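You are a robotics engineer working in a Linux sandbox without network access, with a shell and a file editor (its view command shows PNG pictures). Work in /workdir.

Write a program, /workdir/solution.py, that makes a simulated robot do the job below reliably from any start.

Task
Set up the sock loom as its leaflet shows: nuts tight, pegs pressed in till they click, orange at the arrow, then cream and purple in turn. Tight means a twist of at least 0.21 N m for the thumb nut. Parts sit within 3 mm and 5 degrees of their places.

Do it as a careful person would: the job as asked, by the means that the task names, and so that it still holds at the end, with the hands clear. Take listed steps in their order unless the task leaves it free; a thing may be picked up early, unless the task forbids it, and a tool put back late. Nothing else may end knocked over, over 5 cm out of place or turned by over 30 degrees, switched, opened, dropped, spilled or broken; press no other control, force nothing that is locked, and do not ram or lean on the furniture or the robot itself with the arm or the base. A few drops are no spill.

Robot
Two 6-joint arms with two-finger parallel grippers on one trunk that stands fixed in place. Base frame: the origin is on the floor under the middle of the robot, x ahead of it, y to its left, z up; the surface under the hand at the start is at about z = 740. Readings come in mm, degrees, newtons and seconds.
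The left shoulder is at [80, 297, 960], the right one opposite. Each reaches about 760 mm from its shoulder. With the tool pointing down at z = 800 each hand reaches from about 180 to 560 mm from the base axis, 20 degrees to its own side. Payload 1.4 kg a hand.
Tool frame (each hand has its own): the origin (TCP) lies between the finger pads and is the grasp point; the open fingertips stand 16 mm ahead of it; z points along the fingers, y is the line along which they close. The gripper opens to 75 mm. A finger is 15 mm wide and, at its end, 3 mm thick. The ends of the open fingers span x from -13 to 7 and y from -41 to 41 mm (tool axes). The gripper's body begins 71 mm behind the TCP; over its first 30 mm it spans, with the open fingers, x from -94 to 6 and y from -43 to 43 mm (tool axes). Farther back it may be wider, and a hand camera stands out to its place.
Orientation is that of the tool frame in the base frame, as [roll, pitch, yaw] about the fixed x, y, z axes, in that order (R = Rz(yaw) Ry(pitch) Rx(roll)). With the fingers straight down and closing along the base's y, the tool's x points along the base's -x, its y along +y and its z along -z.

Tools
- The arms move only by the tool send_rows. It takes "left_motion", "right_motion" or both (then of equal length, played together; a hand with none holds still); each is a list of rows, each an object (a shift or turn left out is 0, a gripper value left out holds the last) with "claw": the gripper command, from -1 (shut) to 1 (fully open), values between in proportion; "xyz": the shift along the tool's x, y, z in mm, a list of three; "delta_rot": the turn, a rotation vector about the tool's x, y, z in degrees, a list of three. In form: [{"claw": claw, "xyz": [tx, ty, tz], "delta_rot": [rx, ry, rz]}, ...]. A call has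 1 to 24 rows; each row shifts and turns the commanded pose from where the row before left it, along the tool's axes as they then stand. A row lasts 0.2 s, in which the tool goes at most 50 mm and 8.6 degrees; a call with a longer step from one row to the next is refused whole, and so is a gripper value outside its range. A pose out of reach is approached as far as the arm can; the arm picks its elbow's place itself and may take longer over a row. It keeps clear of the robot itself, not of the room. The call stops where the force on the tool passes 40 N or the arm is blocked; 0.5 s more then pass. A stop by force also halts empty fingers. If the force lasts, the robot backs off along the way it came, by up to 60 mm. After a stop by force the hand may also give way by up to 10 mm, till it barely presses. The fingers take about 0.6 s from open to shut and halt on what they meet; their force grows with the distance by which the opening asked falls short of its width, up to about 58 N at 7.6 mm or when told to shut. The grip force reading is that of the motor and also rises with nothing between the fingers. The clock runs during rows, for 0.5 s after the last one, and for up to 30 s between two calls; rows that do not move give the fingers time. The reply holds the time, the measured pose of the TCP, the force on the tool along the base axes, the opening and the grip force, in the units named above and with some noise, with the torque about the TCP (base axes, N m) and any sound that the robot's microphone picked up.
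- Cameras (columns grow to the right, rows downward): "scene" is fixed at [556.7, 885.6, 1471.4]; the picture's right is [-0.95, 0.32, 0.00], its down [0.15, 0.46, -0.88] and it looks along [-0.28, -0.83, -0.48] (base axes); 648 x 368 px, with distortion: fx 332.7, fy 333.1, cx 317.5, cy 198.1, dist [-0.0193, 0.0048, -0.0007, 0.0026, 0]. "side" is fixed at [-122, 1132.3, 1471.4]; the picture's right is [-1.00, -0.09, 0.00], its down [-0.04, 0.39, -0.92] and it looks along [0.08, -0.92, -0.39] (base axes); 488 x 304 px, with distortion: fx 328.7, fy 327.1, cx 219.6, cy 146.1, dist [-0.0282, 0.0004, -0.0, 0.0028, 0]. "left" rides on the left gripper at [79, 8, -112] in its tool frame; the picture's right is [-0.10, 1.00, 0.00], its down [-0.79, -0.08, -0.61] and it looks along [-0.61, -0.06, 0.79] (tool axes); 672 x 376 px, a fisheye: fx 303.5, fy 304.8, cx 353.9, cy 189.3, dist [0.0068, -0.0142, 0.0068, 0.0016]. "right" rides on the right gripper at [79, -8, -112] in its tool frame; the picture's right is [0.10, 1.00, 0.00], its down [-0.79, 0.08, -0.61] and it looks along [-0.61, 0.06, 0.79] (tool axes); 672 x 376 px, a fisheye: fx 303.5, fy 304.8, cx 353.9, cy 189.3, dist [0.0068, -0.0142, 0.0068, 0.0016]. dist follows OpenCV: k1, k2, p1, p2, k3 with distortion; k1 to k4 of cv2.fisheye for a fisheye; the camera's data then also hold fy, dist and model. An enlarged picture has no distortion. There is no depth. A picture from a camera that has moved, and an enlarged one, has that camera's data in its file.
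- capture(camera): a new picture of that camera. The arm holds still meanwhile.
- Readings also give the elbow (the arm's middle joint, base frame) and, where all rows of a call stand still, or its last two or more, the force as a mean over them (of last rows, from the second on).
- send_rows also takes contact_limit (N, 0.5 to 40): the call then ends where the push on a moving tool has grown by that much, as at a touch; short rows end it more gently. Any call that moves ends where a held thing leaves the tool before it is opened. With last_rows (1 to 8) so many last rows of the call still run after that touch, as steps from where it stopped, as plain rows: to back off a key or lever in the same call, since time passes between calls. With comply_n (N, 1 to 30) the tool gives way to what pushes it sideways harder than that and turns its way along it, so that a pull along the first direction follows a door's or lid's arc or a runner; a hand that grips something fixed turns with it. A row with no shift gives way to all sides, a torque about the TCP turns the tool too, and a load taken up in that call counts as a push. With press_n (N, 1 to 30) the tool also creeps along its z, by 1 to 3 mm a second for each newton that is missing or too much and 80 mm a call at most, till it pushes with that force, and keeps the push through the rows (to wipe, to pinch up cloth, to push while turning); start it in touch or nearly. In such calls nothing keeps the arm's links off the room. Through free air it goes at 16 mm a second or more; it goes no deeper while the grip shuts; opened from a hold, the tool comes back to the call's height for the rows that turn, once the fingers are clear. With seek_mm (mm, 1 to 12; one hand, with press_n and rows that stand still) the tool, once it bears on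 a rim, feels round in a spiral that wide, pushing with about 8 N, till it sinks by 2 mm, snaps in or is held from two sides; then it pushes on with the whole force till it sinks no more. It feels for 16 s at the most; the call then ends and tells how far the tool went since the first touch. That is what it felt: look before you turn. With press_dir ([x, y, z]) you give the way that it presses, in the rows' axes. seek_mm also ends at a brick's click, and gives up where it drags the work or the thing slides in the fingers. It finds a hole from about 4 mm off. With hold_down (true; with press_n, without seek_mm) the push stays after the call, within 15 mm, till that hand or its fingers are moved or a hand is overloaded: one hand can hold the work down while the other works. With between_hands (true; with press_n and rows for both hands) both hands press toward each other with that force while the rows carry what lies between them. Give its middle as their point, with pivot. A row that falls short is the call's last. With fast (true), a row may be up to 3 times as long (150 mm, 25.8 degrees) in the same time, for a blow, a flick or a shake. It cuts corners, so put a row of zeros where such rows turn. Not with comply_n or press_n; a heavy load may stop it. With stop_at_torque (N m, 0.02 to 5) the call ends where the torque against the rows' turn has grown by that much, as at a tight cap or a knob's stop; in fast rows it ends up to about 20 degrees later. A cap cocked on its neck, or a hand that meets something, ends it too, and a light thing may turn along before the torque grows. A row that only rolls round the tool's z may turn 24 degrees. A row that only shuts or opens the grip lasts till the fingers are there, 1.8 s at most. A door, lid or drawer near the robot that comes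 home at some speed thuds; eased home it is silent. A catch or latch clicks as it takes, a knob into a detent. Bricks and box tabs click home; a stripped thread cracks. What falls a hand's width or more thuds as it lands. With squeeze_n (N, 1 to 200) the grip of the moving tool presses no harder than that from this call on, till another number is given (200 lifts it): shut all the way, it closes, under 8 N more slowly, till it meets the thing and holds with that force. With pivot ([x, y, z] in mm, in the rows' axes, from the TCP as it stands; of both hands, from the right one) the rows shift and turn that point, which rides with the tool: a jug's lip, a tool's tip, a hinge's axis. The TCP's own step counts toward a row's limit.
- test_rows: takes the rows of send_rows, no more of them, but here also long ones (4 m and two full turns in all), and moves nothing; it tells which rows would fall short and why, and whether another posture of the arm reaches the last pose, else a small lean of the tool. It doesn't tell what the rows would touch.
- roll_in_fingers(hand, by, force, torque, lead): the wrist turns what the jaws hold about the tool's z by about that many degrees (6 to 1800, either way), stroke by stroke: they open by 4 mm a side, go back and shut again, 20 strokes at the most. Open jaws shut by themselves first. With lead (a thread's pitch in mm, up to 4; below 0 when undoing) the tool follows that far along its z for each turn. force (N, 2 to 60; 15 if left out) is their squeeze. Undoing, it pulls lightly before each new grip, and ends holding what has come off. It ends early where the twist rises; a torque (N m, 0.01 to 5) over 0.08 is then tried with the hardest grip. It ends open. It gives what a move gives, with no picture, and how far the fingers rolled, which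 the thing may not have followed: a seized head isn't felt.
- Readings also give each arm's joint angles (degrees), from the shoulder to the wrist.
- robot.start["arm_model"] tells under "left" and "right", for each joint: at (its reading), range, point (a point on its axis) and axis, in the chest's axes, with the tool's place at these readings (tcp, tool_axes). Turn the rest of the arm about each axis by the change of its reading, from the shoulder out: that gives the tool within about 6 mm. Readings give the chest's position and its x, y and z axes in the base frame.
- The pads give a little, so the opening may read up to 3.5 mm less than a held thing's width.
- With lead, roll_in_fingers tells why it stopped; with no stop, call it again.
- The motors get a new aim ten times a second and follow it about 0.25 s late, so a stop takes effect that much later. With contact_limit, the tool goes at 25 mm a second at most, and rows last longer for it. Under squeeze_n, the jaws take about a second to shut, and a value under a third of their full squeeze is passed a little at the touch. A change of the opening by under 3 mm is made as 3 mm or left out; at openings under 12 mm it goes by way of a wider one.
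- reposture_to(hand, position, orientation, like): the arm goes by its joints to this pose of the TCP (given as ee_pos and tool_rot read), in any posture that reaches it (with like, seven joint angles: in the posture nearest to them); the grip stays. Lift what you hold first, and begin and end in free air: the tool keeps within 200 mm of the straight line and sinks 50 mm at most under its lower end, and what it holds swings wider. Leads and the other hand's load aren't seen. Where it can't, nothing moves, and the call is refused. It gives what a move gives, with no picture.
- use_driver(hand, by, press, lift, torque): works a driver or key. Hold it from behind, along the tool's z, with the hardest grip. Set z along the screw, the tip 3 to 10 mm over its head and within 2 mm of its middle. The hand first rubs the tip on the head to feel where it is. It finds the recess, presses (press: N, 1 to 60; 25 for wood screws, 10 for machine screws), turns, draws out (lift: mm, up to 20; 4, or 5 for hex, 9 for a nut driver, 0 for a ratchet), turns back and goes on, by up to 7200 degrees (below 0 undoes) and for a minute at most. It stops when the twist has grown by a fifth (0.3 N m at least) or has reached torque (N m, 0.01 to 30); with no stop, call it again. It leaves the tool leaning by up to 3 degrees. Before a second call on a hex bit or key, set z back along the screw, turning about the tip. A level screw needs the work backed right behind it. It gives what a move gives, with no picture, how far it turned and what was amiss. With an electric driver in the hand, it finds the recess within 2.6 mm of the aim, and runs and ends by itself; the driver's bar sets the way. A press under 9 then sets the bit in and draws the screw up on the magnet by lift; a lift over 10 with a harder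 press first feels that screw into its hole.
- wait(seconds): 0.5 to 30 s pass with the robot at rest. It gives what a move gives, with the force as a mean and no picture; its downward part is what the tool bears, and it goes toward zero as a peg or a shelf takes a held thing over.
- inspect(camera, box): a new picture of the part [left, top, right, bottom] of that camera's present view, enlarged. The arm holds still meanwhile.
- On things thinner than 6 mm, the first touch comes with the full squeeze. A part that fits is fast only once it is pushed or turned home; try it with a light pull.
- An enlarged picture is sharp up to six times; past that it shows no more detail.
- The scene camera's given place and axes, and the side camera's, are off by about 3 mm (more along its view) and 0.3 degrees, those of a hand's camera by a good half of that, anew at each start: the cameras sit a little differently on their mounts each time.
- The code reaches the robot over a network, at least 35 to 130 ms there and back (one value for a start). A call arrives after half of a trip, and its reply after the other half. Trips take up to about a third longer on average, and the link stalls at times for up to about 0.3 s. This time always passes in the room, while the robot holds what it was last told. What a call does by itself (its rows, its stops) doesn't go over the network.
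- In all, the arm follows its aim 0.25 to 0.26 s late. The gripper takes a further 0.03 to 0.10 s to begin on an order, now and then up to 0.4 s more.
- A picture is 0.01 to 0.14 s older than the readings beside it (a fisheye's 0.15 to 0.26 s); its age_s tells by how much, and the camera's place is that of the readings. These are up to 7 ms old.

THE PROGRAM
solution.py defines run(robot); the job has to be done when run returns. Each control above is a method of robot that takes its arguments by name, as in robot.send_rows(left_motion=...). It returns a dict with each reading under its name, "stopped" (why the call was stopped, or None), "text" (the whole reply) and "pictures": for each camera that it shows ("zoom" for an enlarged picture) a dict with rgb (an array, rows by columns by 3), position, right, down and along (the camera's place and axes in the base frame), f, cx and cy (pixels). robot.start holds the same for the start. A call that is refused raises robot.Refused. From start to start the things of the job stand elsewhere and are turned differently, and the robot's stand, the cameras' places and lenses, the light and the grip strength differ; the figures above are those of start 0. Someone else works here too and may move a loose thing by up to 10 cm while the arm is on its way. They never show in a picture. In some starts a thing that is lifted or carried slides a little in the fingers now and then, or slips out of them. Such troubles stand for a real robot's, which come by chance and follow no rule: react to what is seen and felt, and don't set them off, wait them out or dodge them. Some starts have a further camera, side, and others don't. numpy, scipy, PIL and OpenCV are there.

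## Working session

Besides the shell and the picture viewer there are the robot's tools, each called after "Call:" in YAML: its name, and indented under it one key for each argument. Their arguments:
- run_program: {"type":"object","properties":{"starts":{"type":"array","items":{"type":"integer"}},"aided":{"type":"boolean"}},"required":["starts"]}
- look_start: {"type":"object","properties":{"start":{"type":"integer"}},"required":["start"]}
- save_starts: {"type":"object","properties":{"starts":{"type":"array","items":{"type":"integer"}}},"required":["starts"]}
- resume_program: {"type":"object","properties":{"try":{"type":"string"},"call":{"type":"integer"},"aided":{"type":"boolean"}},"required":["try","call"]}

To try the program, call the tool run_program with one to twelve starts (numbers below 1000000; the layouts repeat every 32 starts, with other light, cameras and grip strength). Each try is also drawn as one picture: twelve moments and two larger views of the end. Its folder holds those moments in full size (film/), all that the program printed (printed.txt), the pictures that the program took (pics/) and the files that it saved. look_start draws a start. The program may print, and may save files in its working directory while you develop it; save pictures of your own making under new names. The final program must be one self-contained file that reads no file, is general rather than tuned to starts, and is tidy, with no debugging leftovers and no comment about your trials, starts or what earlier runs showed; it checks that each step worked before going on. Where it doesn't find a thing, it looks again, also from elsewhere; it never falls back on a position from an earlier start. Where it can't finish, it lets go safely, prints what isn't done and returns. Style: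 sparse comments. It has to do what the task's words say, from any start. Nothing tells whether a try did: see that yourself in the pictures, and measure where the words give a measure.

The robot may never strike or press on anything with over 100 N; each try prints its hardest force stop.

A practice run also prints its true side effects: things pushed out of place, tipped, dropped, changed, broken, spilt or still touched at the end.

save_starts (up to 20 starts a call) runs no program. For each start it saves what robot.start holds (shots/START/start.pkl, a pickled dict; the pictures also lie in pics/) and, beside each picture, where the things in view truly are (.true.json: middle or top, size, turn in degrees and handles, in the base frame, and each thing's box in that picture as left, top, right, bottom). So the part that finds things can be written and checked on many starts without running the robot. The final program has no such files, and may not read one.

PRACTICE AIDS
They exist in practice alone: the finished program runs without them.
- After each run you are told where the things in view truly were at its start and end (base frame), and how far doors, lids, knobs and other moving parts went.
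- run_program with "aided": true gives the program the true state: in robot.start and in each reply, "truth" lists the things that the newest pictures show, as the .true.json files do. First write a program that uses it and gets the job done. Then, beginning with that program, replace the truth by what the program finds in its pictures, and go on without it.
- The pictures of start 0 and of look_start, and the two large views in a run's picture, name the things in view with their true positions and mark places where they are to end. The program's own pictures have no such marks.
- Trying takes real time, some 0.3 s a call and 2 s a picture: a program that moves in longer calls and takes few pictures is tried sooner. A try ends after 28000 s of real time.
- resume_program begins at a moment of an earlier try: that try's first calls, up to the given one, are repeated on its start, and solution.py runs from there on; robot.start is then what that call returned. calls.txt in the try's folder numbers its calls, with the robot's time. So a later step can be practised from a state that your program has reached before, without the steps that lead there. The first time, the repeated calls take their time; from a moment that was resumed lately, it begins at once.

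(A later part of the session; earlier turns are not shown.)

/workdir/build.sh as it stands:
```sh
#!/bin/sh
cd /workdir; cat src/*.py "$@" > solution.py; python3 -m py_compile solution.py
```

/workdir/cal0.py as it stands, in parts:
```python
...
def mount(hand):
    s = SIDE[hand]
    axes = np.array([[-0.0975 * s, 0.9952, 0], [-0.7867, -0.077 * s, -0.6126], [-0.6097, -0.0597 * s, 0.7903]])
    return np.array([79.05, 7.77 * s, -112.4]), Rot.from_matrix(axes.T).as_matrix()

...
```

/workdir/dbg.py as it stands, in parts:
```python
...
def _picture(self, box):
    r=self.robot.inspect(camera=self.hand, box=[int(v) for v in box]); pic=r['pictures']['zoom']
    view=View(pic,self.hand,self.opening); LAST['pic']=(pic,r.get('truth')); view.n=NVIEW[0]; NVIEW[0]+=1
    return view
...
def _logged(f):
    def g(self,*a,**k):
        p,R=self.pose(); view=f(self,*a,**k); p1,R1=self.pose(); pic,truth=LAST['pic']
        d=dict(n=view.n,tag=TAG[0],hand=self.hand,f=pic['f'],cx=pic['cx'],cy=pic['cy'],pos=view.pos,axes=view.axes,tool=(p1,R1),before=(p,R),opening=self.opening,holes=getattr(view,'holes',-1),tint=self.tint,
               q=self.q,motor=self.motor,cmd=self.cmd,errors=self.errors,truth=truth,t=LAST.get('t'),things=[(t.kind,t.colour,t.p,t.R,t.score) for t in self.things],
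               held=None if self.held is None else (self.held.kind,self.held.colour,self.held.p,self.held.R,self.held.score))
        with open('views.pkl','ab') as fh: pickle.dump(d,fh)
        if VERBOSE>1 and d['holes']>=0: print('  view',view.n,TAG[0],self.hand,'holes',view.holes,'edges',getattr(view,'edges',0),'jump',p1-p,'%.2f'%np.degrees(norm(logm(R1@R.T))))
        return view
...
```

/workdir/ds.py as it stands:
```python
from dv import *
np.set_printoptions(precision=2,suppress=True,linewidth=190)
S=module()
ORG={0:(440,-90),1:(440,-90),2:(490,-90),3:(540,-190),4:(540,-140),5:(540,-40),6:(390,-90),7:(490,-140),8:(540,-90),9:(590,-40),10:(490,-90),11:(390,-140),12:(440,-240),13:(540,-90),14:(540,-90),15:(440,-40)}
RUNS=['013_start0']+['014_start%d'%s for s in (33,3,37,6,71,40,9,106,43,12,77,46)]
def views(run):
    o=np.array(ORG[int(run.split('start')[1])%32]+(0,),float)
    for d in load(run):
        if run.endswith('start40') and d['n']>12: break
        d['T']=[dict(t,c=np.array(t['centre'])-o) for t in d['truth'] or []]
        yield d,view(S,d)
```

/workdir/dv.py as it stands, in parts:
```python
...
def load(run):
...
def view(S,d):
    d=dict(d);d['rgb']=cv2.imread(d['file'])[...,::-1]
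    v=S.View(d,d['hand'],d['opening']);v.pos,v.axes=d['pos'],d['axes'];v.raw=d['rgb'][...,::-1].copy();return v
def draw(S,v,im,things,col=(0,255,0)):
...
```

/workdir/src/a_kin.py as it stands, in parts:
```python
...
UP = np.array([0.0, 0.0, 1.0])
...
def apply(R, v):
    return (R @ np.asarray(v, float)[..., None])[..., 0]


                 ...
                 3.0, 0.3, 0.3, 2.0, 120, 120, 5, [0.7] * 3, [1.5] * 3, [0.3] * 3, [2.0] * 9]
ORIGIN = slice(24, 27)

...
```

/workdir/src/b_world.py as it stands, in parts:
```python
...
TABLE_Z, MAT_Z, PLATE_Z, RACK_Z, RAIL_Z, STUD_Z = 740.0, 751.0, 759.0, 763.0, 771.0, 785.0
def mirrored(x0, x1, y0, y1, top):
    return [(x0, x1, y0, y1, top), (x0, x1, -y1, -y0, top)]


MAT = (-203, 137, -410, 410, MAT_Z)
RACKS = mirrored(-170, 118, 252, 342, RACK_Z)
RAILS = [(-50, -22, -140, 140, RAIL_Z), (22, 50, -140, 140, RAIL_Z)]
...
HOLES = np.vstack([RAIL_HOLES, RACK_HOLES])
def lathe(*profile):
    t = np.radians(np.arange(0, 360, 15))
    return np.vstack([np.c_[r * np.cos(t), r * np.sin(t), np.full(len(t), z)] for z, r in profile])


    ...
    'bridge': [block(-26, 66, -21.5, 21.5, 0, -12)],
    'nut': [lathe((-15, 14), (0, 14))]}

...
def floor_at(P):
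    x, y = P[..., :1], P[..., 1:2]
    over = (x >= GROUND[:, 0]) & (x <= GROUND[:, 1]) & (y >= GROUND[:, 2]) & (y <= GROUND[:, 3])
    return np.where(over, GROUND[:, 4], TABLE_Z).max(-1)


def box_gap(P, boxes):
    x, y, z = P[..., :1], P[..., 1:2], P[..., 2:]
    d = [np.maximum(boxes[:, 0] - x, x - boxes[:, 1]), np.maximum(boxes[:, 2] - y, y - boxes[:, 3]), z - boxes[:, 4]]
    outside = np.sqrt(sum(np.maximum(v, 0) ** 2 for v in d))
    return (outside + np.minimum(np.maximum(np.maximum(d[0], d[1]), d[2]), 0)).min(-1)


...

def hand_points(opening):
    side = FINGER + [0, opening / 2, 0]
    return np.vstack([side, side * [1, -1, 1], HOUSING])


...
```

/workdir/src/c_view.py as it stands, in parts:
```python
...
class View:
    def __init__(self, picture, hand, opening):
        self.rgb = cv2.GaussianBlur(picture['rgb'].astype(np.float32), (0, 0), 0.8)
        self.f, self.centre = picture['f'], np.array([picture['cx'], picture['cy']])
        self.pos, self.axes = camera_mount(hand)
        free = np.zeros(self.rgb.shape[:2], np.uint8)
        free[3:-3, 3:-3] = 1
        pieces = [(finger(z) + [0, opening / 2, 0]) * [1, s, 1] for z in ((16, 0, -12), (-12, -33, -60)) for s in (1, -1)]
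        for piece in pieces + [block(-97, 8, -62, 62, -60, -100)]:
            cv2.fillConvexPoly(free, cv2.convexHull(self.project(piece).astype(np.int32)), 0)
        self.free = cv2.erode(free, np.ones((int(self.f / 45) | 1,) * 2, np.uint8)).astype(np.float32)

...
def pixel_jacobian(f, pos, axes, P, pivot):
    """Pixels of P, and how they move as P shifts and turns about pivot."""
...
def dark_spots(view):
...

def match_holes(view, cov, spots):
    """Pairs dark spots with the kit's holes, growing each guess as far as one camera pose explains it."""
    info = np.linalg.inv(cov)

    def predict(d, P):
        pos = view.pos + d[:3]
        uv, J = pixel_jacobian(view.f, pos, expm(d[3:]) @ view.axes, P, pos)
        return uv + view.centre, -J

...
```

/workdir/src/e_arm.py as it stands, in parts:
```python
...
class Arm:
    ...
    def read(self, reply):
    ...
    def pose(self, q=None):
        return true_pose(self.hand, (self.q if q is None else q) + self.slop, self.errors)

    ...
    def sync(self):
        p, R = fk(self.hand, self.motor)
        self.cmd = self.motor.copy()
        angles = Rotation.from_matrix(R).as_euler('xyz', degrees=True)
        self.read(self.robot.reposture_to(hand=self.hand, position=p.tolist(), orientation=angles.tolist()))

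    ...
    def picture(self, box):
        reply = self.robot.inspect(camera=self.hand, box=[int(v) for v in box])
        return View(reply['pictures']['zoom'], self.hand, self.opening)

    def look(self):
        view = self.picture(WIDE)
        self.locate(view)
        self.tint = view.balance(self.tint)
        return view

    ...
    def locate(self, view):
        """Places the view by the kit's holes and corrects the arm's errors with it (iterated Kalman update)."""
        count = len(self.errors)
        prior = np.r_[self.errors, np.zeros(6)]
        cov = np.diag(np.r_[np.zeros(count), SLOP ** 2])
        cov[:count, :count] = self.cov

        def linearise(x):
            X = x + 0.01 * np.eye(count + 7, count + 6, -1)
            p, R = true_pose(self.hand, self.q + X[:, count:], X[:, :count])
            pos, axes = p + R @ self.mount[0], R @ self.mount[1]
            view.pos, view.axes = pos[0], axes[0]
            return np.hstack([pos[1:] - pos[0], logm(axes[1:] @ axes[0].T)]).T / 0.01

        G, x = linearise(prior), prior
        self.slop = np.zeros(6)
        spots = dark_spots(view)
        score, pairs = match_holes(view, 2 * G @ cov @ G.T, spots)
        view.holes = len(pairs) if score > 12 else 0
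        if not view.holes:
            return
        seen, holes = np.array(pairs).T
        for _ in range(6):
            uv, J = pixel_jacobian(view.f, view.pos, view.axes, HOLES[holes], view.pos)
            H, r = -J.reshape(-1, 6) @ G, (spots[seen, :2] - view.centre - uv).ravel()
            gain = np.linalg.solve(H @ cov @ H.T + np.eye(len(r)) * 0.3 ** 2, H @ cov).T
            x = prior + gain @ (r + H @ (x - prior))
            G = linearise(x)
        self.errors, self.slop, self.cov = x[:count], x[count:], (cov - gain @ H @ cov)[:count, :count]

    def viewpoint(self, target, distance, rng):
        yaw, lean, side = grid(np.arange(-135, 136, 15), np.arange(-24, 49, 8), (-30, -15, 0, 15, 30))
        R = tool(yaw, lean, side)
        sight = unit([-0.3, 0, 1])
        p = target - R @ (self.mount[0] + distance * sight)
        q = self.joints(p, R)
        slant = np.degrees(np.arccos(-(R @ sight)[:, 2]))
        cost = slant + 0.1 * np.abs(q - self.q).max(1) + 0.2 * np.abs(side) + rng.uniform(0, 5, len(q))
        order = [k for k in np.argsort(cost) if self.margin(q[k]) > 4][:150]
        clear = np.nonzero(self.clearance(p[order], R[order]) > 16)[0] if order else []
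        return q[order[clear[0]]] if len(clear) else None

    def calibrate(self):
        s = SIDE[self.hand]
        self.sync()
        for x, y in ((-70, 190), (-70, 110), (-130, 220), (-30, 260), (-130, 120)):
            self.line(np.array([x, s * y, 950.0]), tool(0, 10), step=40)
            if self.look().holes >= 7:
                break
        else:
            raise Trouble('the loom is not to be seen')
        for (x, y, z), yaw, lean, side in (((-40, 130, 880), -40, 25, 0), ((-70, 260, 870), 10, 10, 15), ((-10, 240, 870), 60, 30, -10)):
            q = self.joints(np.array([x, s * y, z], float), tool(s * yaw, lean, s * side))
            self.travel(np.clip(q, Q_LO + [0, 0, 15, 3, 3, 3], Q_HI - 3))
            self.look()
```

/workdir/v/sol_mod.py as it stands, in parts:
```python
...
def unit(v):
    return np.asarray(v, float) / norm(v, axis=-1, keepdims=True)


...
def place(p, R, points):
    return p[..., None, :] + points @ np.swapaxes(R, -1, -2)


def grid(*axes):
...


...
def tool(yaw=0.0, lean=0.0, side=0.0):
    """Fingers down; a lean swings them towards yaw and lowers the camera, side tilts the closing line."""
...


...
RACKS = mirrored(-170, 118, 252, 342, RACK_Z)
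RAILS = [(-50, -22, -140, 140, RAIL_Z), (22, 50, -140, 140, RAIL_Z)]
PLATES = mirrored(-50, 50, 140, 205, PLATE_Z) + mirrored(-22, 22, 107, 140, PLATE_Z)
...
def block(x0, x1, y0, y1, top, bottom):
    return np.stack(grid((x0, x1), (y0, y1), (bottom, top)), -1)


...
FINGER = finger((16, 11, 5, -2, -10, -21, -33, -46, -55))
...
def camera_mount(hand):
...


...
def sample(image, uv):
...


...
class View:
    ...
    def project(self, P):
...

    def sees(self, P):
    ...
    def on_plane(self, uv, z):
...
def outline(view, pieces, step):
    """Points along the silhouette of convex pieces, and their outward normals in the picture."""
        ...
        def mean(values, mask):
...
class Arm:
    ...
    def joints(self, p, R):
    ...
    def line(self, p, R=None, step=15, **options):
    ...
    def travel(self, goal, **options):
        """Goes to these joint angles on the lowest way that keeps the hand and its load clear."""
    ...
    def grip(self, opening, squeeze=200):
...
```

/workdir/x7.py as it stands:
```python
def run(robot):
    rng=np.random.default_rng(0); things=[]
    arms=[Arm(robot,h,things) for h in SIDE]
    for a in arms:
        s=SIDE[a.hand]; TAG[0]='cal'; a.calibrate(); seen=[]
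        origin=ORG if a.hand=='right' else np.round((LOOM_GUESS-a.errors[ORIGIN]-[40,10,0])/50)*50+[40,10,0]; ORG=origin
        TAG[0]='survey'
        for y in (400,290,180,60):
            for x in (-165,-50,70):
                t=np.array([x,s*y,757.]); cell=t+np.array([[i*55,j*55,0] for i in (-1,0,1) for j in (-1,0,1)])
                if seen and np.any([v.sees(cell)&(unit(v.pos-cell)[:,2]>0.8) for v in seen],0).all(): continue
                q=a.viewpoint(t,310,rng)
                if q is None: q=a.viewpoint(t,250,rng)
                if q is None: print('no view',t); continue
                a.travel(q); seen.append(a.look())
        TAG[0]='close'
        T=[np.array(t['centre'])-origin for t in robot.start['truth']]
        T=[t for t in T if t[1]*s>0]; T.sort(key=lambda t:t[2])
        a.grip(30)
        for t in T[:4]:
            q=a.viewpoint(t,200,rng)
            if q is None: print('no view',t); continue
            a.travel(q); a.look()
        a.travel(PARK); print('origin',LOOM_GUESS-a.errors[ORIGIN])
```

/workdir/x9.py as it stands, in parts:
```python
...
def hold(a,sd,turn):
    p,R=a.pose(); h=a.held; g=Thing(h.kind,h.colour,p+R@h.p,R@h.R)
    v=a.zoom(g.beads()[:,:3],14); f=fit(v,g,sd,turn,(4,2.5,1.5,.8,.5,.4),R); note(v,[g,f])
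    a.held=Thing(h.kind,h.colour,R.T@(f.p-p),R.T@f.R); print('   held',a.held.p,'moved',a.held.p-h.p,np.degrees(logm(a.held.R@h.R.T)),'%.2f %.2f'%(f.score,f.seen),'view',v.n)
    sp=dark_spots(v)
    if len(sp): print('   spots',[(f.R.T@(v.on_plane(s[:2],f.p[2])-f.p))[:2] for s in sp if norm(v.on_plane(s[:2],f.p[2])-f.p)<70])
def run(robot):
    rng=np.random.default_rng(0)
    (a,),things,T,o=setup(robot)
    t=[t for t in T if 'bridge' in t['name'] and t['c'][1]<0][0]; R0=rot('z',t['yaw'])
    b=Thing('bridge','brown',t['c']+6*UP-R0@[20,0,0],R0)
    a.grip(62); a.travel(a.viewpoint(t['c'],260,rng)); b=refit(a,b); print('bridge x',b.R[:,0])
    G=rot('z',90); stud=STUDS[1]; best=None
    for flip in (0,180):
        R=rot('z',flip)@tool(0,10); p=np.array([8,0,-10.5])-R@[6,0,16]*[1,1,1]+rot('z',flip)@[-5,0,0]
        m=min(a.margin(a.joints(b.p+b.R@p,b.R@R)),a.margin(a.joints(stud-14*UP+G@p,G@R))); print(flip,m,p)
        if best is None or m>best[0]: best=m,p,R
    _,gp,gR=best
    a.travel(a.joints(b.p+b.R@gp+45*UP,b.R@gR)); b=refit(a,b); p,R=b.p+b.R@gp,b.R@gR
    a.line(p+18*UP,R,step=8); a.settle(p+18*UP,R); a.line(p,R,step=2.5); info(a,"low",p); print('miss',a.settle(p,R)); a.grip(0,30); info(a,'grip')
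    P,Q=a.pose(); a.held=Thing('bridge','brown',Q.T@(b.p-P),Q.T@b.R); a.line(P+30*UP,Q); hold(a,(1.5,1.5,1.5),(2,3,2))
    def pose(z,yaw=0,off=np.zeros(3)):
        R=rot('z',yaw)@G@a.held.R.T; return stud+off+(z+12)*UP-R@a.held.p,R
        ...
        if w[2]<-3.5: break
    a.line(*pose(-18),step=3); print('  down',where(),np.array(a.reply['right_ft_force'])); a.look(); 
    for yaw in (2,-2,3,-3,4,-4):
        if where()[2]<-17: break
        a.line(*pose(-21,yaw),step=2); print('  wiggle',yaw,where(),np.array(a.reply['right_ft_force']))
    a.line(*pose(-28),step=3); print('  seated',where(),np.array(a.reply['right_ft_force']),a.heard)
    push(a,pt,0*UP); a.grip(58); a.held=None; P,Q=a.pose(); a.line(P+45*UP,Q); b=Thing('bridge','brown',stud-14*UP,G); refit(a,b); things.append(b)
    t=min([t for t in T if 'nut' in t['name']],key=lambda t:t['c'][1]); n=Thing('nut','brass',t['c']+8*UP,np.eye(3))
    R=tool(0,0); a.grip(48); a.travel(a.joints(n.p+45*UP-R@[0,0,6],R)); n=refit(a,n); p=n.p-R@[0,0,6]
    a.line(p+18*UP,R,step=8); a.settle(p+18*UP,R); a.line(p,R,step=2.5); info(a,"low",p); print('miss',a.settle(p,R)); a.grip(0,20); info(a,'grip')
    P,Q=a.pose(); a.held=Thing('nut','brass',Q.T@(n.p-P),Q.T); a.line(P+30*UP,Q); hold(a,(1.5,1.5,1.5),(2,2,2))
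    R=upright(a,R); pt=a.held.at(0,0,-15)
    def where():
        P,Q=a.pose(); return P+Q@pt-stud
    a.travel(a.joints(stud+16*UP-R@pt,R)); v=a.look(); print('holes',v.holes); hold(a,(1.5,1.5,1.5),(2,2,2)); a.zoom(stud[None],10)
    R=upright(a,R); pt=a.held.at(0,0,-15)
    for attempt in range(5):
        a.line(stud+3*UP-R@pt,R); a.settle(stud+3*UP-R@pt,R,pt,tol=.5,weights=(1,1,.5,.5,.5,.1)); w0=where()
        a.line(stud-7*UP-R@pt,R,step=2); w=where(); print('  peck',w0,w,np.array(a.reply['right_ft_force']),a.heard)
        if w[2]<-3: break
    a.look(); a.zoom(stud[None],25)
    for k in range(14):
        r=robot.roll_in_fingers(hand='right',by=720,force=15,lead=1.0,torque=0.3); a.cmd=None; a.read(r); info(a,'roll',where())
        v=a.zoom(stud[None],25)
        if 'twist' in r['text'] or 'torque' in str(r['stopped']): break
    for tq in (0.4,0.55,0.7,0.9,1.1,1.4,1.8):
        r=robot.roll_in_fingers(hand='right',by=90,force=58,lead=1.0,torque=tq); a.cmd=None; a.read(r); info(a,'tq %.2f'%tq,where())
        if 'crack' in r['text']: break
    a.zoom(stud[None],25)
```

View /workdir/v/a.png

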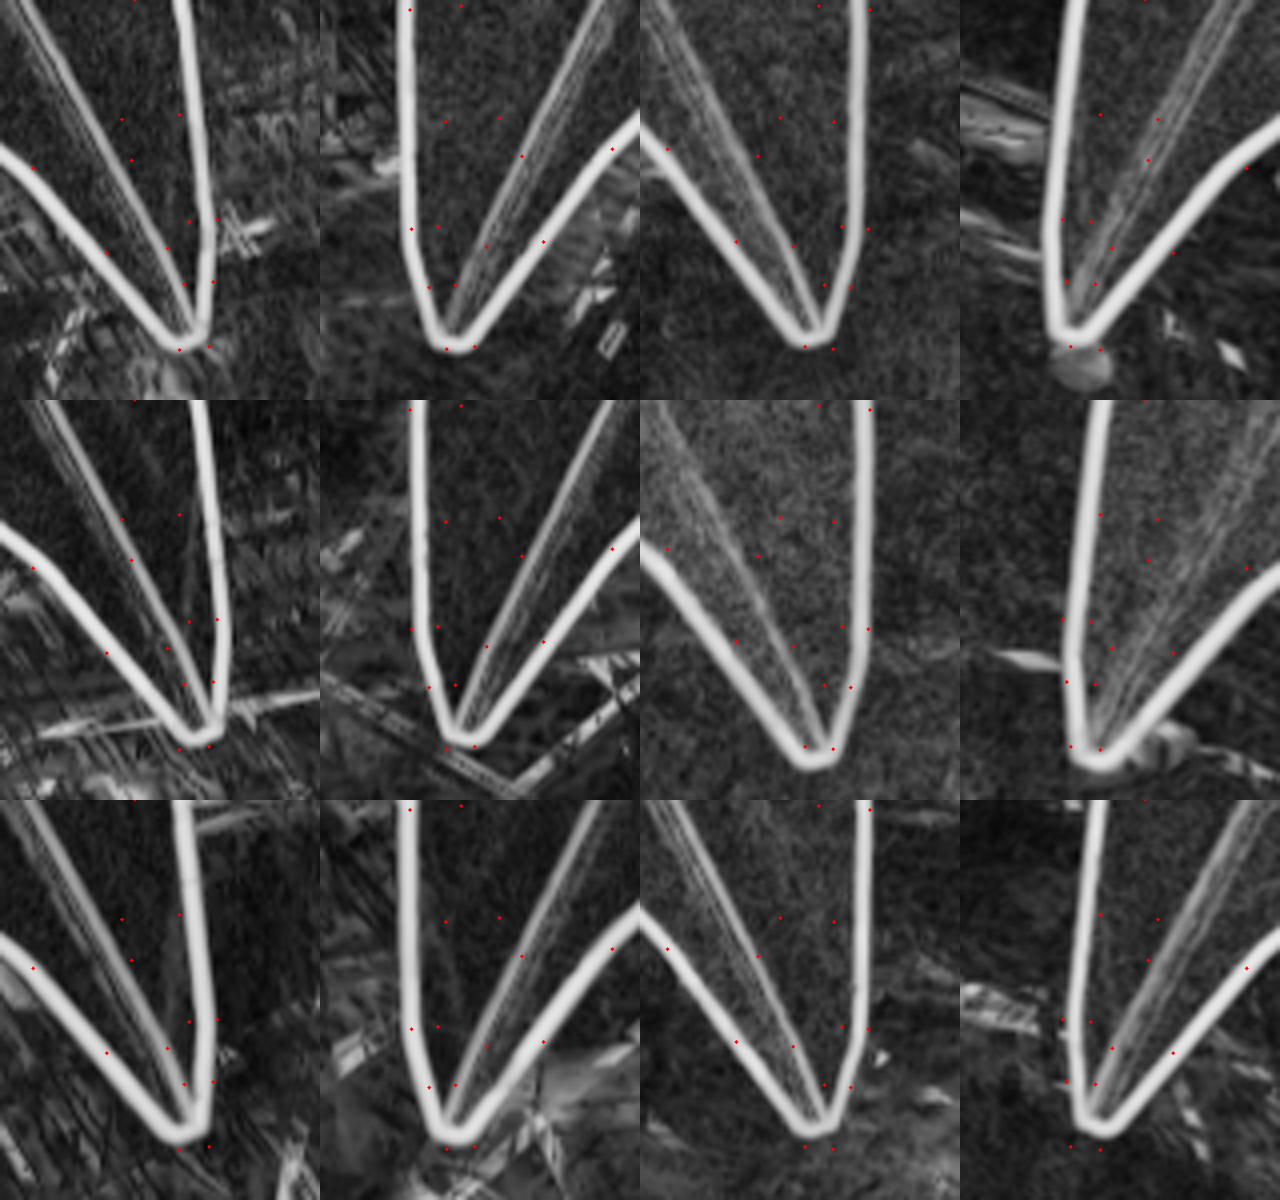

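```bash
cd /workdir && cat > f5.py <<'EOF'
from ds import *
D=[]
for run in RUNS:
  for hand in ('left','right'):
    G=[]
    for d,v in views(run):
        if d['hand']!=hand or d['opening']<74 or len(G)>=4: continue
        L=np.log(v.rgb+14).mean(2); g=np.hypot(cv2.Sobel(L,-1,1,0,scale=.25),cv2.Sobel(L,-1,0,1,scale=.25)); G.append(g/(g+.2)); last=v;op=d['opening']
    if G:
        v=last; v.pos,v.axes=S.camera_mount(hand); D.append((run,hand,v,np.median(G,0).astype(np.float32),op))
x0=np.array([7,2.3,4.7,-7,-20,-20-30*8/33])
def rim(x,op=75):
    c=np.array([(6,x[0],-12),(6,x[2],0),(6,x[1],16),(6,0,16),(x[3],0,16),(x[4],0,0)])
    P=np.vstack([np.linspace(a,b,n+2)[1:-1] for a,b,n in zip(c,c[1:],(5,10,3,5,6))])+[0,37.5,0]
    return np.vstack([P,P*[1,-1,1]])
def align(v,g,P):
    s=np.zeros(3)
    for step in (1.2,.4,.12):
        T=s+step*np.stack(S.grid(*[range(-4,5)]*3),-1); sc=S.sample(g,v.project(P-T[:,None])).mean(1); s=T[sc.argmax()]
    return s,sc.max()
from scipy.optimize import minimize
x=x0
for it in range(3):
    R=[align(v,g,rim(x)) for _,_,v,g,_ in D]; sh=np.array([r[0] for r in R]); print(x,sh.mean(0),sh.std(0),np.mean([r[1] for r in R]))
    sh-=sh.mean(0)*0
    x=minimize(lambda x:-sum(S.sample(g,v.project(rim(x)-s)).mean() for (_,_,v,g,_),s in zip(D,sh)),x,method='Powell').x
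for d,r in zip(D,R): print(d[0],d[1],d[4],r[0],'%.2f'%r[1], r[0]@d[2].axes)
EOF
python3 f5.py
```

```text
[  7.     2.3    4.7   -7.   -20.   -27.27] [-0.51  0.01  1.89] [1.34 0.99 1.4 ] 0.72027
[  7.14   2.17   4.92  -7.17 -20.07 -27.27] [-0.39  0.01  1.75] [1.36 0.99 1.55] 0.7278947
[  7.21   2.27   4.99  -7.23 -19.91 -27.27] [-0.3   0.01  1.71] [1.36 0.99 1.53] 0.7303993
013_start0 left 75.0 [-0.12 -0.56  0.8 ] 0.73 [-0.55 -0.35  0.74]
013_start0 right 75.0 [ 0.52 -1.08  0.32] 0.70 [-1.02 -0.69 -0.13]
014_start33 left 75.1 [0.28 0.68 0.88] 0.74 [ 0.65 -0.81  0.48]
014_start33 right 75.1 [-2.12  0.4   1.72] 0.72 [0.19 0.64 2.68]
014_start3 left 75.0 [ 0.28 -0.64  1.84] 0.72 [-0.66 -1.3   1.32]
014_start3 right 75.0 [-0.4   0.28  3.84] 0.73 [ 0.24 -2.02  3.3 ]
014_start37 left 74.9 [ 1.32 -0.64 -1.04] 0.73 [-0.77 -0.35 -1.59]
014_start37 right 74.9 [-2.    1.32  2.12] 0.75 [1.12 0.38 2.97]
014_start6 left 75.1 [ 2.12 -0.12  0.4 ] 0.76 [-0.33 -1.9  -0.97]
014_start6 right 75.1 [ 1.48 -1.32  0.12] 0.74 [-1.17 -1.34 -0.89]
014_start71 left 75.0 [0.   1.2  0.52] 0.73 [ 1.19 -0.41  0.34]
014_start71 right 75.0 [ 0.4  -0.4   1.44] 0.73 [-0.36 -1.23  0.87]
014_start40 left 75.0 [-0.52  0.96 -0.84] 0.68 [ 1.01  0.85 -0.4 ]
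014_start9 left 74.9 [-1.32 -1.6   5.04] 0.74 [-1.46 -1.93  4.88]
014_start9 right 74.9 [-2.68 -0.12  2.84] 0.75 [-0.38  0.36  3.87]
014_start106 left 75.0 [-2.28  0.    1.6 ] 0.69 [0.22 0.81 2.65]
014_start106 right 75.0 [-0.8   1.2  -0.24] 0.70 [1.12 0.87 0.37]
014_start43 left 75.0 [-0.4 -2.   2.4] 0.72 [-1.95 -1.    2.26]
014_start43 right 75.0 [ 0.28 -0.28  1.96] 0.76 [-0.25 -1.44  1.36]
014_start12 left 75.0 [-1.76  0.8   3.12] 0.77 [ 0.97 -0.59  3.49]
014_start12 right 75.0 [-0.8  -0.4   2.12] 0.74 [-0.48 -0.7   2.14]
014_start77 left 74.9 [-0.68  1.48  2.92] 0.71 [ 1.54 -1.37  2.63]
014_start77 right 74.9 [ 2.92 -0.68  1.36] 0.76 [-0.39 -3.18 -0.75]
014_start46 left 75.0 [ 0.4  -0.12  2.68] 0.71 [-0.16 -1.95  1.88]
014_start46 right 75.0 [-1.72  2.    4.76] 0.74 [ 1.82 -1.41  4.93]
```

```bash
cd /workdir && cat > f6.py <<'EOF'
from ds import *
V=load('019_start0');ims=[]
for i in (2,13,1):
    d=V[i];v=view(S,d);k=2
    im=cv2.resize(v.raw,None,fx=k,fy=k,interpolation=cv2.INTER_CUBIC);v.f*=k;v.centre=v.centre*k+.5
    for b in S.RACKS+S.RAILS+S.PLATES[:2]:
        P,n=S.outline(v,[S.block(*b,751)],12)
        for u in v.project(P): cv2.circle(im,tuple(u.round().astype(int)),1,(0,0,255),-1)
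    ims.append(im[::-1,::-1])
cv2.imwrite('v/a.png',np.hstack([ims[0][300:1200,100:900],ims[1][300:1200,100:900]]))
EOF
python3 f6.py
```

```text
(no output)
```

View /workdir/v/a.png

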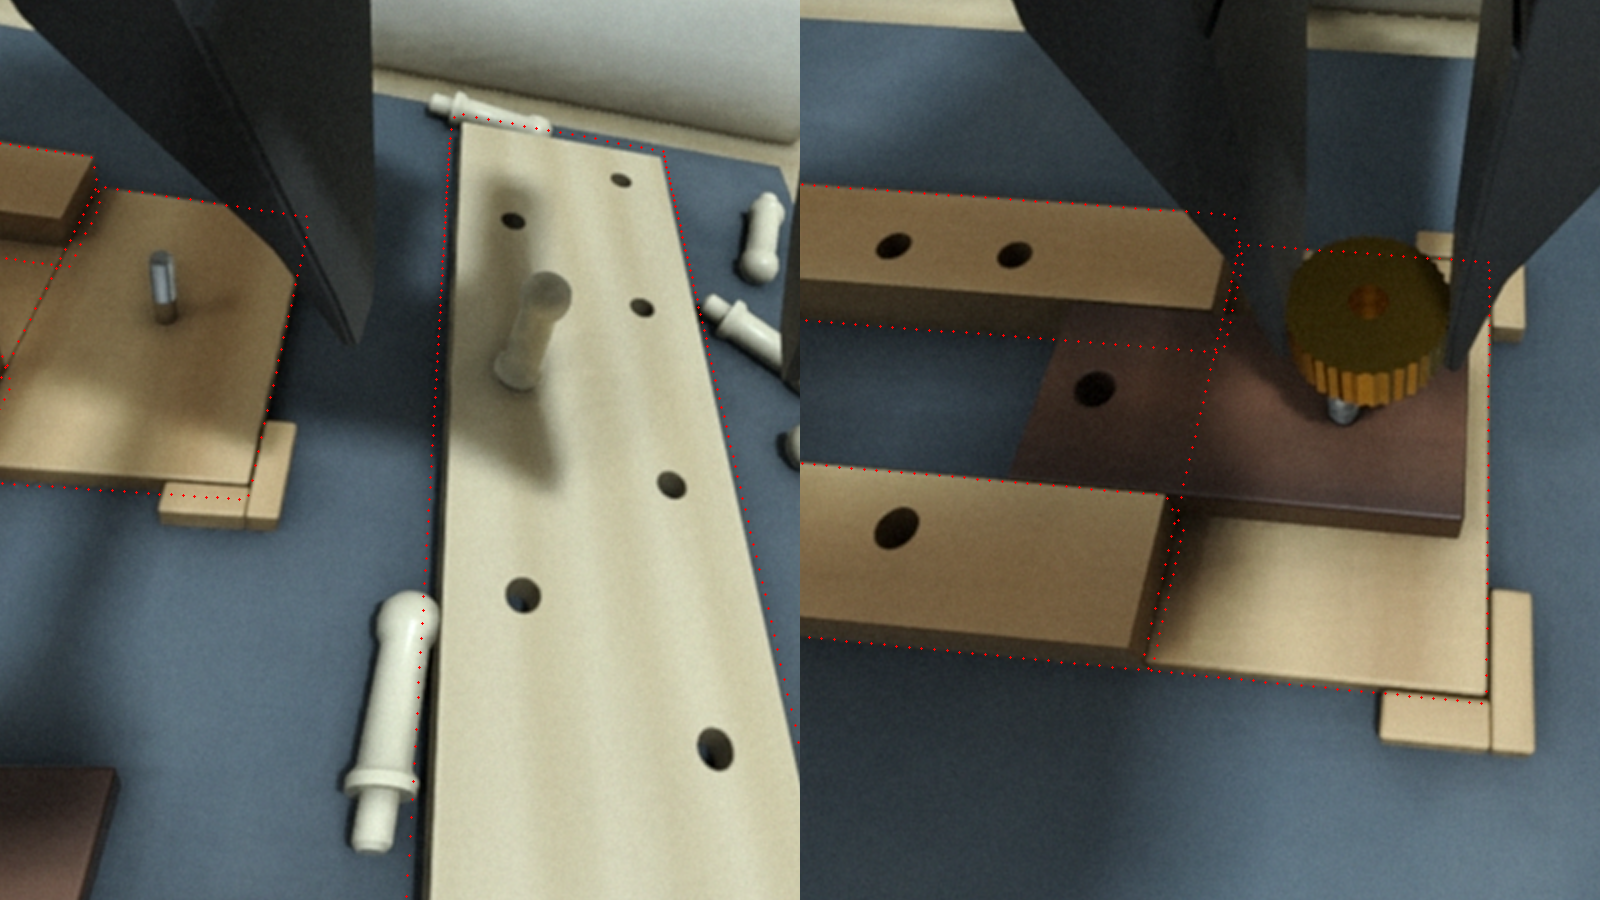

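```bash
cd /workdir && cat > f7.py <<'EOF'
from ds import *
boxes={'rackL':S.RACKS[0],'rackR':S.RACKS[1],'near':S.RAILS[0],'far':S.RAILS[1],'plateL':S.PLATES[0],'plateR':S.PLATES[1],'mat':S.MAT}
out={}
for run in RUNS:
    for d,v in views(run):
        if d['holes']<9: continue
        v.pos=v.pos-[0,0,2]; L=v.rgb[...,:2].mean(2)
        for name,(x0,x1,y0,y1,z) in boxes.items():
            for e,a,b,n in (('x0',(x0,y0),(x0,y1),(-1,0)),('x1',(x1,y0),(x1,y1),(1,0)),('y0',(x0,y0),(x1,y0),(0,-1)),('y1',(x0,y1),(x1,y1),(0,1))):
                P=np.linspace(a+(z,),b+(z,),14)[1:-1]; n=np.array(n+(0,),float); t=np.arange(-5,5.01,.1)
                P=P[v.sees(P)&(S.unit(v.pos-P)[:,2]>.55)]
                if not len(P): continue
                I=S.sample(L,v.project(P[:,None]+t[:,None]*n)); g=(I[:,:-8]-I[:,8:])*(-1 if name=='mat' else 1)
                k=g.argmax(1); ok=g.max(1)>0.08*I.max(1)
                sl=((v.pos-P)@n)/(v.pos[2]-z)
                out.setdefault((name,e),[]).extend(zip((t[4:-4][k]*n.sum()+(a[0] if e[0]=='x' else a[1]))[ok],sl[ok]*n.sum(),[RUNS.index(run)]*ok.sum()))
for k,r in out.items():
    r=np.array(r)
    if len(r)<20: continue
    m=np.median(r[:,0]); ok=abs(r[:,0]-m)<1.5; c=np.polyfit(r[ok,1],r[ok,0],1)
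    per=[np.median(r[ok&(r[:,2]==i),0]) for i in range(13) if (ok&(r[:,2]==i)).sum()>5]
    print(k,len(r),'med %.2f inl %.2f sd %.2f  slope %.2f at0 %.2f range %s  per-run sd %.2f'%(m,ok.mean(),r[ok,0].std(),c[0],c[1],np.percentile(r[:,1],[5,95]),np.std(per)))
EOF
python3 f7.py
```

```text
('rackL', 'x1') 194 med 113.40 inl 1.00 sd 0.14  slope -0.21 at0 113.32 range [-1.2  -0.19]  per-run sd 0.02
('rackL', 'y0') 366 med 255.00 inl 0.98 sd 0.21  slope 0.01 at0 255.00 range [-0.66 -0.09]  per-run sd 0.12
('rackL', 'y1') 188 med 340.00 inl 0.99 sd 0.19  slope 0.34 at0 340.15 range [-0.88 -0.4 ]  per-run sd 0.06
('near', 'x0') 954 med -50.00 inl 1.00 sd 0.15  slope -0.12 at0 -50.04 range [-0.6   0.41]  per-run sd 0.01
('near', 'x1') 871 med -21.80 inl 1.00 sd 0.16  slope -0.08 at0 -21.78 range [-0.7   0.32]  per-run sd 0.06
('near', 'y1') 613 med 140.10 inl 0.99 sd 0.14  slope 0.14 at0 140.06 range [-0.29  0.44]  per-run sd 0.06
('far', 'x0') 873 med 21.90 inl 1.00 sd 0.18  slope 0.02 at0 21.94 range [-0.88  0.17]  per-run sd 0.06
('far', 'x1') 790 med 50.20 inl 1.00 sd 0.22  slope 0.05 at0 50.26 range [-1.03  0.07]  per-run sd 0.05
('far', 'y1') 627 med 140.10 inl 0.99 sd 0.17  slope 0.10 at0 140.08 range [-0.67  0.44]  per-run sd 0.06
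('plateL', 'x0') 718 med -49.90 inl 1.00 sd 0.23  slope 0.30 at0 -49.84 range [-0.58  0.21]  per-run sd 0.07
('plateL', 'x1') 550 med 49.70 inl 1.00 sd 0.28  slope 0.29 at0 49.83 range [-0.97  0.03]  per-run sd 0.09
('plateL', 'y0') 330 med 144.50 inl 0.58 sd 0.16  slope -0.21 at0 144.56 range [-0.16  0.41]  per-run sd 0.03
('plateL', 'y1') 569 med 204.90 inl 1.00 sd 0.26  slope 0.46 at0 204.93 range [-0.5   0.07]  per-run sd 0.06
('mat', 'x1') 376 med 138.90 inl 0.84 sd 0.35  slope 0.13 at0 138.95 range [-1.37 -0.21]  per-run sd 0.13
('mat', 'y1') 79 med 408.90 inl 0.95 sd 0.25  slope -0.30 at0 408.67 range [-0.87 -0.54]  per-run sd 0.10
('rackL', 'x0') 214 med -165.40 inl 1.00 sd 0.03  slope -0.01 at0 -165.40 range [-0.17  0.77]  per-run sd 0.00
('mat', 'x0') 224 med -198.70 inl 0.96 sd 0.18  slope -0.18 at0 -198.63 range [-0.06  0.72]  per-run sd 0.09
('rackR', 'x1') 169 med 113.40 inl 1.00 sd 0.23  slope -0.27 at0 113.31 range [-1.37 -0.15]  per-run sd 0.09
('rackR', 'y0') 153 med -340.00 inl 0.99 sd 0.22  slope 0.13 at0 -340.07 range [0.16 0.93]  per-run sd 0.12
('rackR', 'y1') 306 med -255.00 inl 1.00 sd 0.25  slope -0.03 at0 -254.92 range [-0.14  0.65]  per-run sd 0.15
('near', 'y0') 480 med -140.00 inl 1.00 sd 0.15  slope 0.01 at0 -140.02 range [-0.43  0.28]  per-run sd 0.07
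('far', 'y0') 508 med -140.00 inl 1.00 sd 0.18  slope 0.01 at0 -140.02 range [-0.42  0.85]  per-run sd 0.06
('plateR', 'x0') 514 med -50.00 inl 0.99 sd 0.28  slope 0.41 at0 -49.82 range [-0.59  0.4 ]  per-run sd 0.08
('plateR', 'x1') 540 med 49.70 inl 1.00 sd 0.37  slope 0.37 at0 49.88 range [-0.97  0.07]  per-run sd 0.09
('plateR', 'y0') 504 med -204.80 inl 1.00 sd 0.30  slope 0.33 at0 -204.81 range [-0.14  0.49]  per-run sd 0.06
('plateR', 'y1') 302 med -140.80 inl 0.81 sd 0.26  slope -0.46 at0 -140.91 range [-0.4   0.27]  per-run sd 0.05
('mat', 'y0') 78 med -408.80 inl 0.96 sd 0.22  slope -0.02 at0 -408.81 range [0.39 0.74]  per-run sd 0.13
('rackR', 'x0') 108 med -165.40 inl 1.00 sd 0.01  slope -0.00 at0 -165.40 range [-0.35  0.02]  per-run sd 0.00
```

```bash
cd /workdir && cp -r src old/src_ctx5 && python3 - <<'EOF'
import re
def sub(f,a,b):
    s=open(f).read(); assert s.count(a)==1,(f,a,s.count(a)); open(f,'w').write(s.replace(a,b))
B='src/b_world.py'
sub(B,"MAT = (-203, 137, -410, 410, MAT_Z)\nRACKS = mirrored(-170, 118, 252, 342, RACK_Z)","MAT = (-198.7, 138.9, -409, 409, MAT_Z)\nRACKS = mirrored(-165.4, 113.4, 255, 340, RACK_Z)")
sub(B,"'nut': [lathe((-15, 14), (0, 14))]}","'nut': [lathe((-10, 13.85), (0, 13.85))]}")
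sub(B,"def box_gap(P, boxes):",'''def rim(x0, x1, y0, y1, top):
    """Points along the free edges of a box's top, each with its outward normal."""
    corners = np.array([(x0, y0, top), (x1, y0, top), (x1, y1, top), (x0, y1, top)])
    for a, b in zip(corners, np.roll(corners, -1, 0)):
        out = np.cross(unit(b - a), UP)
        yield from (np.r_[P, out] for P in np.linspace(a, b, int(norm(b - a) / 8) + 2)[1:-1] if floor_at(P + 3 * out) < top)


EDGES = np.array([edge for box in RACKS + RAILS + PLATES[:2] for edge in rim(*box)])


def box_gap(P, boxes):''')
sub(B,"def hand_points(opening):",'''FINGER_OUTLINE = np.array([(6.3, 7.2, -13.7), (6.3, 5, -1.7), (6.3, 2.3, 14.3), (6.3, 0, 14.3), (-6.9, 0, 14.3), (-19.6, 0, -1.7)])


def hand_points(opening):''')
C='src/c_view.py'
sub(C,"    def __init__(self, picture, hand, opening):","    def __init__(self, picture, mount, opening):")
sub(C,"self.pos, self.axes = camera_mount(hand)","self.pos, self.axes = mount")
sub(C,"def match_holes(view, cov, spots):",'''def hole_misfit(view, seen, holes):
    """How the holes' pixels move with the camera, and how far off they are, both in units of their noise."""
    uv, J = pixel_jacobian(view.f, view.pos, view.axes, holes, view.pos)
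    return -J.reshape(-1, 6) / 0.3, (seen - view.centre - uv).ravel() / 0.3


def edge_misfit(view, cov, reach):
    """The same for the bright top edges of the wood, where they are foreseen well enough to be told apart."""
    edges = EDGES[view.sees(EDGES[:, :3]) & (unit(view.pos - EDGES[:, :3])[:, 2] > 0.45)]
    P, out = edges[:, :3], edges[:, 3:]
    uv, J = pixel_jacobian(view.f, view.pos, view.axes, P, view.pos)
    normals = unit(apply(J[..., :3], np.cross(UP, out)))[:, ::-1] * [1, -1]
    scale = (normals * apply(J[..., :3], out)).sum(1)
    J = -np.einsum('ij,ijk->ik', normals, J) / scale[:, None]
    t = np.arange(-reach - 0.4, reach + 0.41, 0.1)
    light = sample(view.rgb[..., 0], view.project(P[:, None] + t[:, None] * out[:, None])) + 14
    drop = (light[:, :-8] - light[:, 8:]) / light.max(1, keepdims=True)
    k = drop.argmax(1)
    good = (drop.max(1) > 0.05 * np.abs(scale).clip(1, 3)) & (k > 0) & (k < drop.shape[1] - 1) & ((J @ cov * J).sum(1) < 2.5 ** 2)
    noise = np.hypot(0.5, 0.8 / scale)
    return (J / noise[:, None])[good], (t[k + 4] / noise)[good]


def match_holes(view, cov, spots):''')
E='src/e_arm.py'
sub(E,"return View(reply['pictures']['zoom'], self.hand, self.opening)","return View(reply['pictures']['zoom'], self.mount, self.opening)")
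s=open(E).read()
a=s.index("        G, x = linearise(prior), prior"); b=s.index("    def viewpoint")
s=s[:a]+'''        G, x = linearise(prior), prior
        spots, post = dark_spots(view), G @ cov @ G.T
        score, pairs = match_holes(view, 2 * post, spots)
        seen, holes = np.array(pairs if score > 12 else [], int).reshape(-1, 2).T
        for reach in (0, 0, 0, 0, 4, 2.5, 1.2, 0.8):
            J, r = hole_misfit(view, spots[seen, :2], HOLES[holes])
            Je, re = edge_misfit(view, post, reach) if reach else (J[:0], r[:0])
            C, d, step = G @ cov @ G.T, G @ (x - prior), np.zeros(6)
            for width in (2 * reach, reach, reach / 2, 0):
                weight = 1 / (1 + ((re - Je @ step) / max(width, 0.6)) ** 2) ** 2
                A, b = J.T @ J + Je.T * weight @ Je, J.T @ r + Je.T * weight @ re
                pull = np.linalg.solve(np.eye(6) + A @ C, b + A @ d)
                step = C @ pull - d
            x, gain = prior + cov @ G.T @ pull, np.linalg.solve(np.eye(6) + A @ C, A)
            post, shrink = C - C @ gain @ C, cov @ G.T @ gain @ G @ cov
            G = linearise(x)
        view.holes, view.edges, view.cov = len(holes), int(weight.sum()), post
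        self.errors, self.slop, self.cov = x[:count], x[count:], (cov - (shrink + shrink.T) / 2)[:count, :count]

    def align_camera(self, views):
        """Finds where the camera sits on its mount from the outline of the open fingers, which all views share."""
        slopes = [np.hypot(*np.gradient(np.log(view.rgb + 14).mean(2))) * 2 for view in views]
        edges = np.median([slope / (slope + 0.2) for slope in slopes], 0).astype(np.float32)
        side = np.vstack([np.linspace(a, b, 8)[1:-1] for a, b in zip(FINGER_OUTLINE, FINGER_OUTLINE[1:])]) + [0, self.opening / 2, 0]
        points, view, shift = np.vstack([side, side * [1, -1, 1]]), views[0], np.zeros(3)
        view.pos, view.axes = self.mount
        for step in (1.2, 0.4, 0.12):
            trials = shift + step * np.stack(grid(*[range(-4, 5)] * 3), -1)
            shift = trials[sample(edges, view.project(points - trials[:, None])).mean(1).argmax()]
        self.mount = self.mount[0] + shift, self.mount[1]
        self.errors[AT_TOOL] -= shift

'''+s[b:]
s=s.replace('''        self.sync()
        for x, y in ((-70, 190)''','''        self.sync()
        views = []
        for x, y in ((-70, 190)''').replace('''            if self.look().holes >= 7:''','''            views.append(self.look())
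            if views[-1].holes >= 7:''').replace('''Q_HI - 3))
            self.look()
''','''Q_HI - 3))
            views.append(self.look())
        self.align_camera(views)
''')
open(E,'w').write(s)
sub('src/a_kin.py',"ORIGIN = slice(24, 27)","ORIGIN, AT_TOOL = slice(24, 27), slice(30, 33)")
sub('dbg.py',"view=View(pic,self.hand,self.opening)","view=View(pic,self.mount,self.opening)")
sub('dbg.py',"tint=self.tint,","tint=self.tint,mount=self.mount,edges=getattr(view,'edges',-1),")
sub('dv.py',"v=S.View(d,d['hand'],d['opening'])","v=S.View(d,d.get('mount') or S.camera_mount(d['hand']),d['opening'])")
EOF
cat > f8.py <<'EOF'
from ds import *
import time
class A(S.Arm):
    def __init__(s,hand):
        s.hand=hand;s.errors,s.cov=np.zeros(len(S.ERROR_SD)),np.diag(S.ERROR_SD**2);s.slop=np.zeros(6);s.mount=S.camera_mount(hand)
import copy
mh=S.match_holes;E=[]
for run in RUNS[:8]:
    arms={h:A(h) for h in S.SIDE}
    for d,v in views(run):
        a=arms[d['hand']];a.q=d['q'];a.slop=np.zeros(6);P0,R0=a.pose()
        b=copy.deepcopy(a);S.match_holes=lambda *x:(0,[]);b.locate(v);Pb=b.pose()[0];eb=v.edges
        S.match_holes=mh;t=time.time();a.locate(v);t=time.time()-t;P=a.pose()[0]
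        if d['tag']!='cal': E.append(np.r_[P0-P,Pb-P,d['tool'][0]-[0,0,2]-P,v.holes,v.edges,eb,t])
        if d['tag']!='cal' and np.linalg.norm(Pb-P)>1.5: print(run,d['n'],d['tag'],E[-1])
E=np.array(E);print(len(E));print(np.percentile(np.abs(E),[10,50,90,99],axis=0))
EOF
python3 f8.py
```

```text
013_start0 4 survey [-0.65 -1.27 -1.87 -0.65 -1.27 -1.87 -0.24 -0.68  0.01  5.   50.    0.    0.02]
013_start0 19 survey [-0.91  1.74 -0.05 -0.91  1.74 -0.05 -0.04 -0.16 -0.24  3.   31.    0.    0.02]
013_start0 20 survey [ 0.52 -0.24  5.41  0.21  0.91  2.25  0.16  0.2  -0.1   6.   56.   55.    0.02]
014_start33 4 survey [ 0.92 -4.14 -1.58  0.92 -4.14 -1.58  0.76 -5.12 -1.58  3.   52.    0.    0.02]
014_start33 20 survey [-0.96  1.37  1.58 -0.96  1.37  1.58  0.08 -0.31 -0.14  4.   29.    0.    0.03]
014_start3 4 survey [-3.66 -3.08 -1.76 -3.66 -3.08 -1.76  0.06  0.31 -0.58  4.   51.    0.    0.02]
014_start37 4 survey [ 0.11 -3.61 -0.48  0.11 -3.61 -0.48 -0.15 -0.12 -0.37  5.   37.    0.    0.03]
014_start37 21 survey [ 3.68 -0.36  2.11  3.68 -0.36  2.11  0.06  0.3  -0.07  5.   59.    0.    0.02]
014_start6 4 survey [ 1.87 -5.53 -2.09  1.87 -5.53 -2.09 -0.33 -0.83  0.05  4.   49.    0.    0.02]
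014_start6 20 survey [-0.13  3.93 -0.06 -0.13  3.93 -0.06 -0.18  0.21 -0.45  4.   41.    0.    0.03]
014_start6 21 survey [-0.11  0.4   2.98  0.32  0.55  1.55 -0.32 -0.01 -0.42  5.   38.   46.    0.02]
014_start71 4 survey [-0.7  -4.09 -2.45 -0.7  -4.09 -2.45 -0.35 -0.44 -0.24  6.   51.    0.    0.02]
014_start71 21 survey [ 1.46  2.34  2.03  1.46  2.34  2.03  0.37  0.34 -0.01  3.   47.    0.    0.02]
014_start40 4 survey [-1.05 -4.96 -2.25 -1.05 -4.96 -2.25 -0.27  0.07 -0.44  5.   49.    0.    0.02]
014_start40 7 survey [ 9.43  0.46  5.73  7.36 -0.11  0.78  0.06 -0.21 -0.14  7.   75.   60.    0.02]
014_start9 5 survey [-1.07  2.29 -3.13 -1.07  2.29 -3.13 -0.11 -0.29  0.08  5.   43.    0.    0.03]
179
[[  0.04   0.06   0.05   0.     0.     0.     0.01   0.01   0.01   0.    21.8    0.     0.02]
 [  0.44   0.49   0.27   0.13   0.1    0.18   0.07   0.09   0.08   5.    57.    58.     0.02]
 [  1.22   1.41   1.     0.47   0.59   0.75   0.33   0.41   0.42  11.    93.    95.2    0.03]
 [  3.66   4.32   4.62   3.66   4.32   2.29   0.96   1.29   0.88  15.   133.66 136.66   0.03]]
```

```bash
cd /workdir && python3 - <<'EOF'
s=open('x9.py').read()
s=s.replace("a.cmd=None; a.read(r); info","a.cmd=None; a.read(r); a.cmd=a.motor.copy(); info")
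s=s.replace("    sp=dark_spots(v)\n    if len(sp): print('   spots',[(f.R.T@(v.on_plane(s[:2],f.p[2])-f.p))[:2] for s in sp if norm(v.on_plane(s[:2],f.p[2])-f.p)<70])\n","")
s=s.replace("p=n.p-R@[0,0,6]\n","p=n.p-R@[0,0,6]\n").replace("[8,0,-10.5]","[8,0,-9.5]")
s=s.replace("    t=[t for t in T if 'bridge'","""    a.grip(30)
    for L in (0,25):
        R=tool(0,L); c=np.array([-180.,-90 if L else -190,751]); low=min(FINGER@R[2]); a.travel(a.joints(c+(12-low)*UP,R)); v=a.look(); print('touch',L,v.holes,v.edges)
        for z in (4,2,1,0,-1,-2,-3,-4,-5):
            a.line(c+(z-low)*UP,R,step=2); P,Q=a.pose(); print('   ',z,'%.1f'%(place(P,Q,hand_points(30))[:,2].min()-751),a.reply['right_ft_force'][2],end=';')
        v=a.look(); P,Q=a.pose(); print('seen %.1f'%(place(P,Q,hand_points(30))[:,2].min()-751)); a.line(c+30*UP,R)
    t=[t for t in T if 'bridge'""")
open('x9.py','w').write(s)
EOF
./build.sh dbg.py xl.py x9.py
```

```text
(no output)
```

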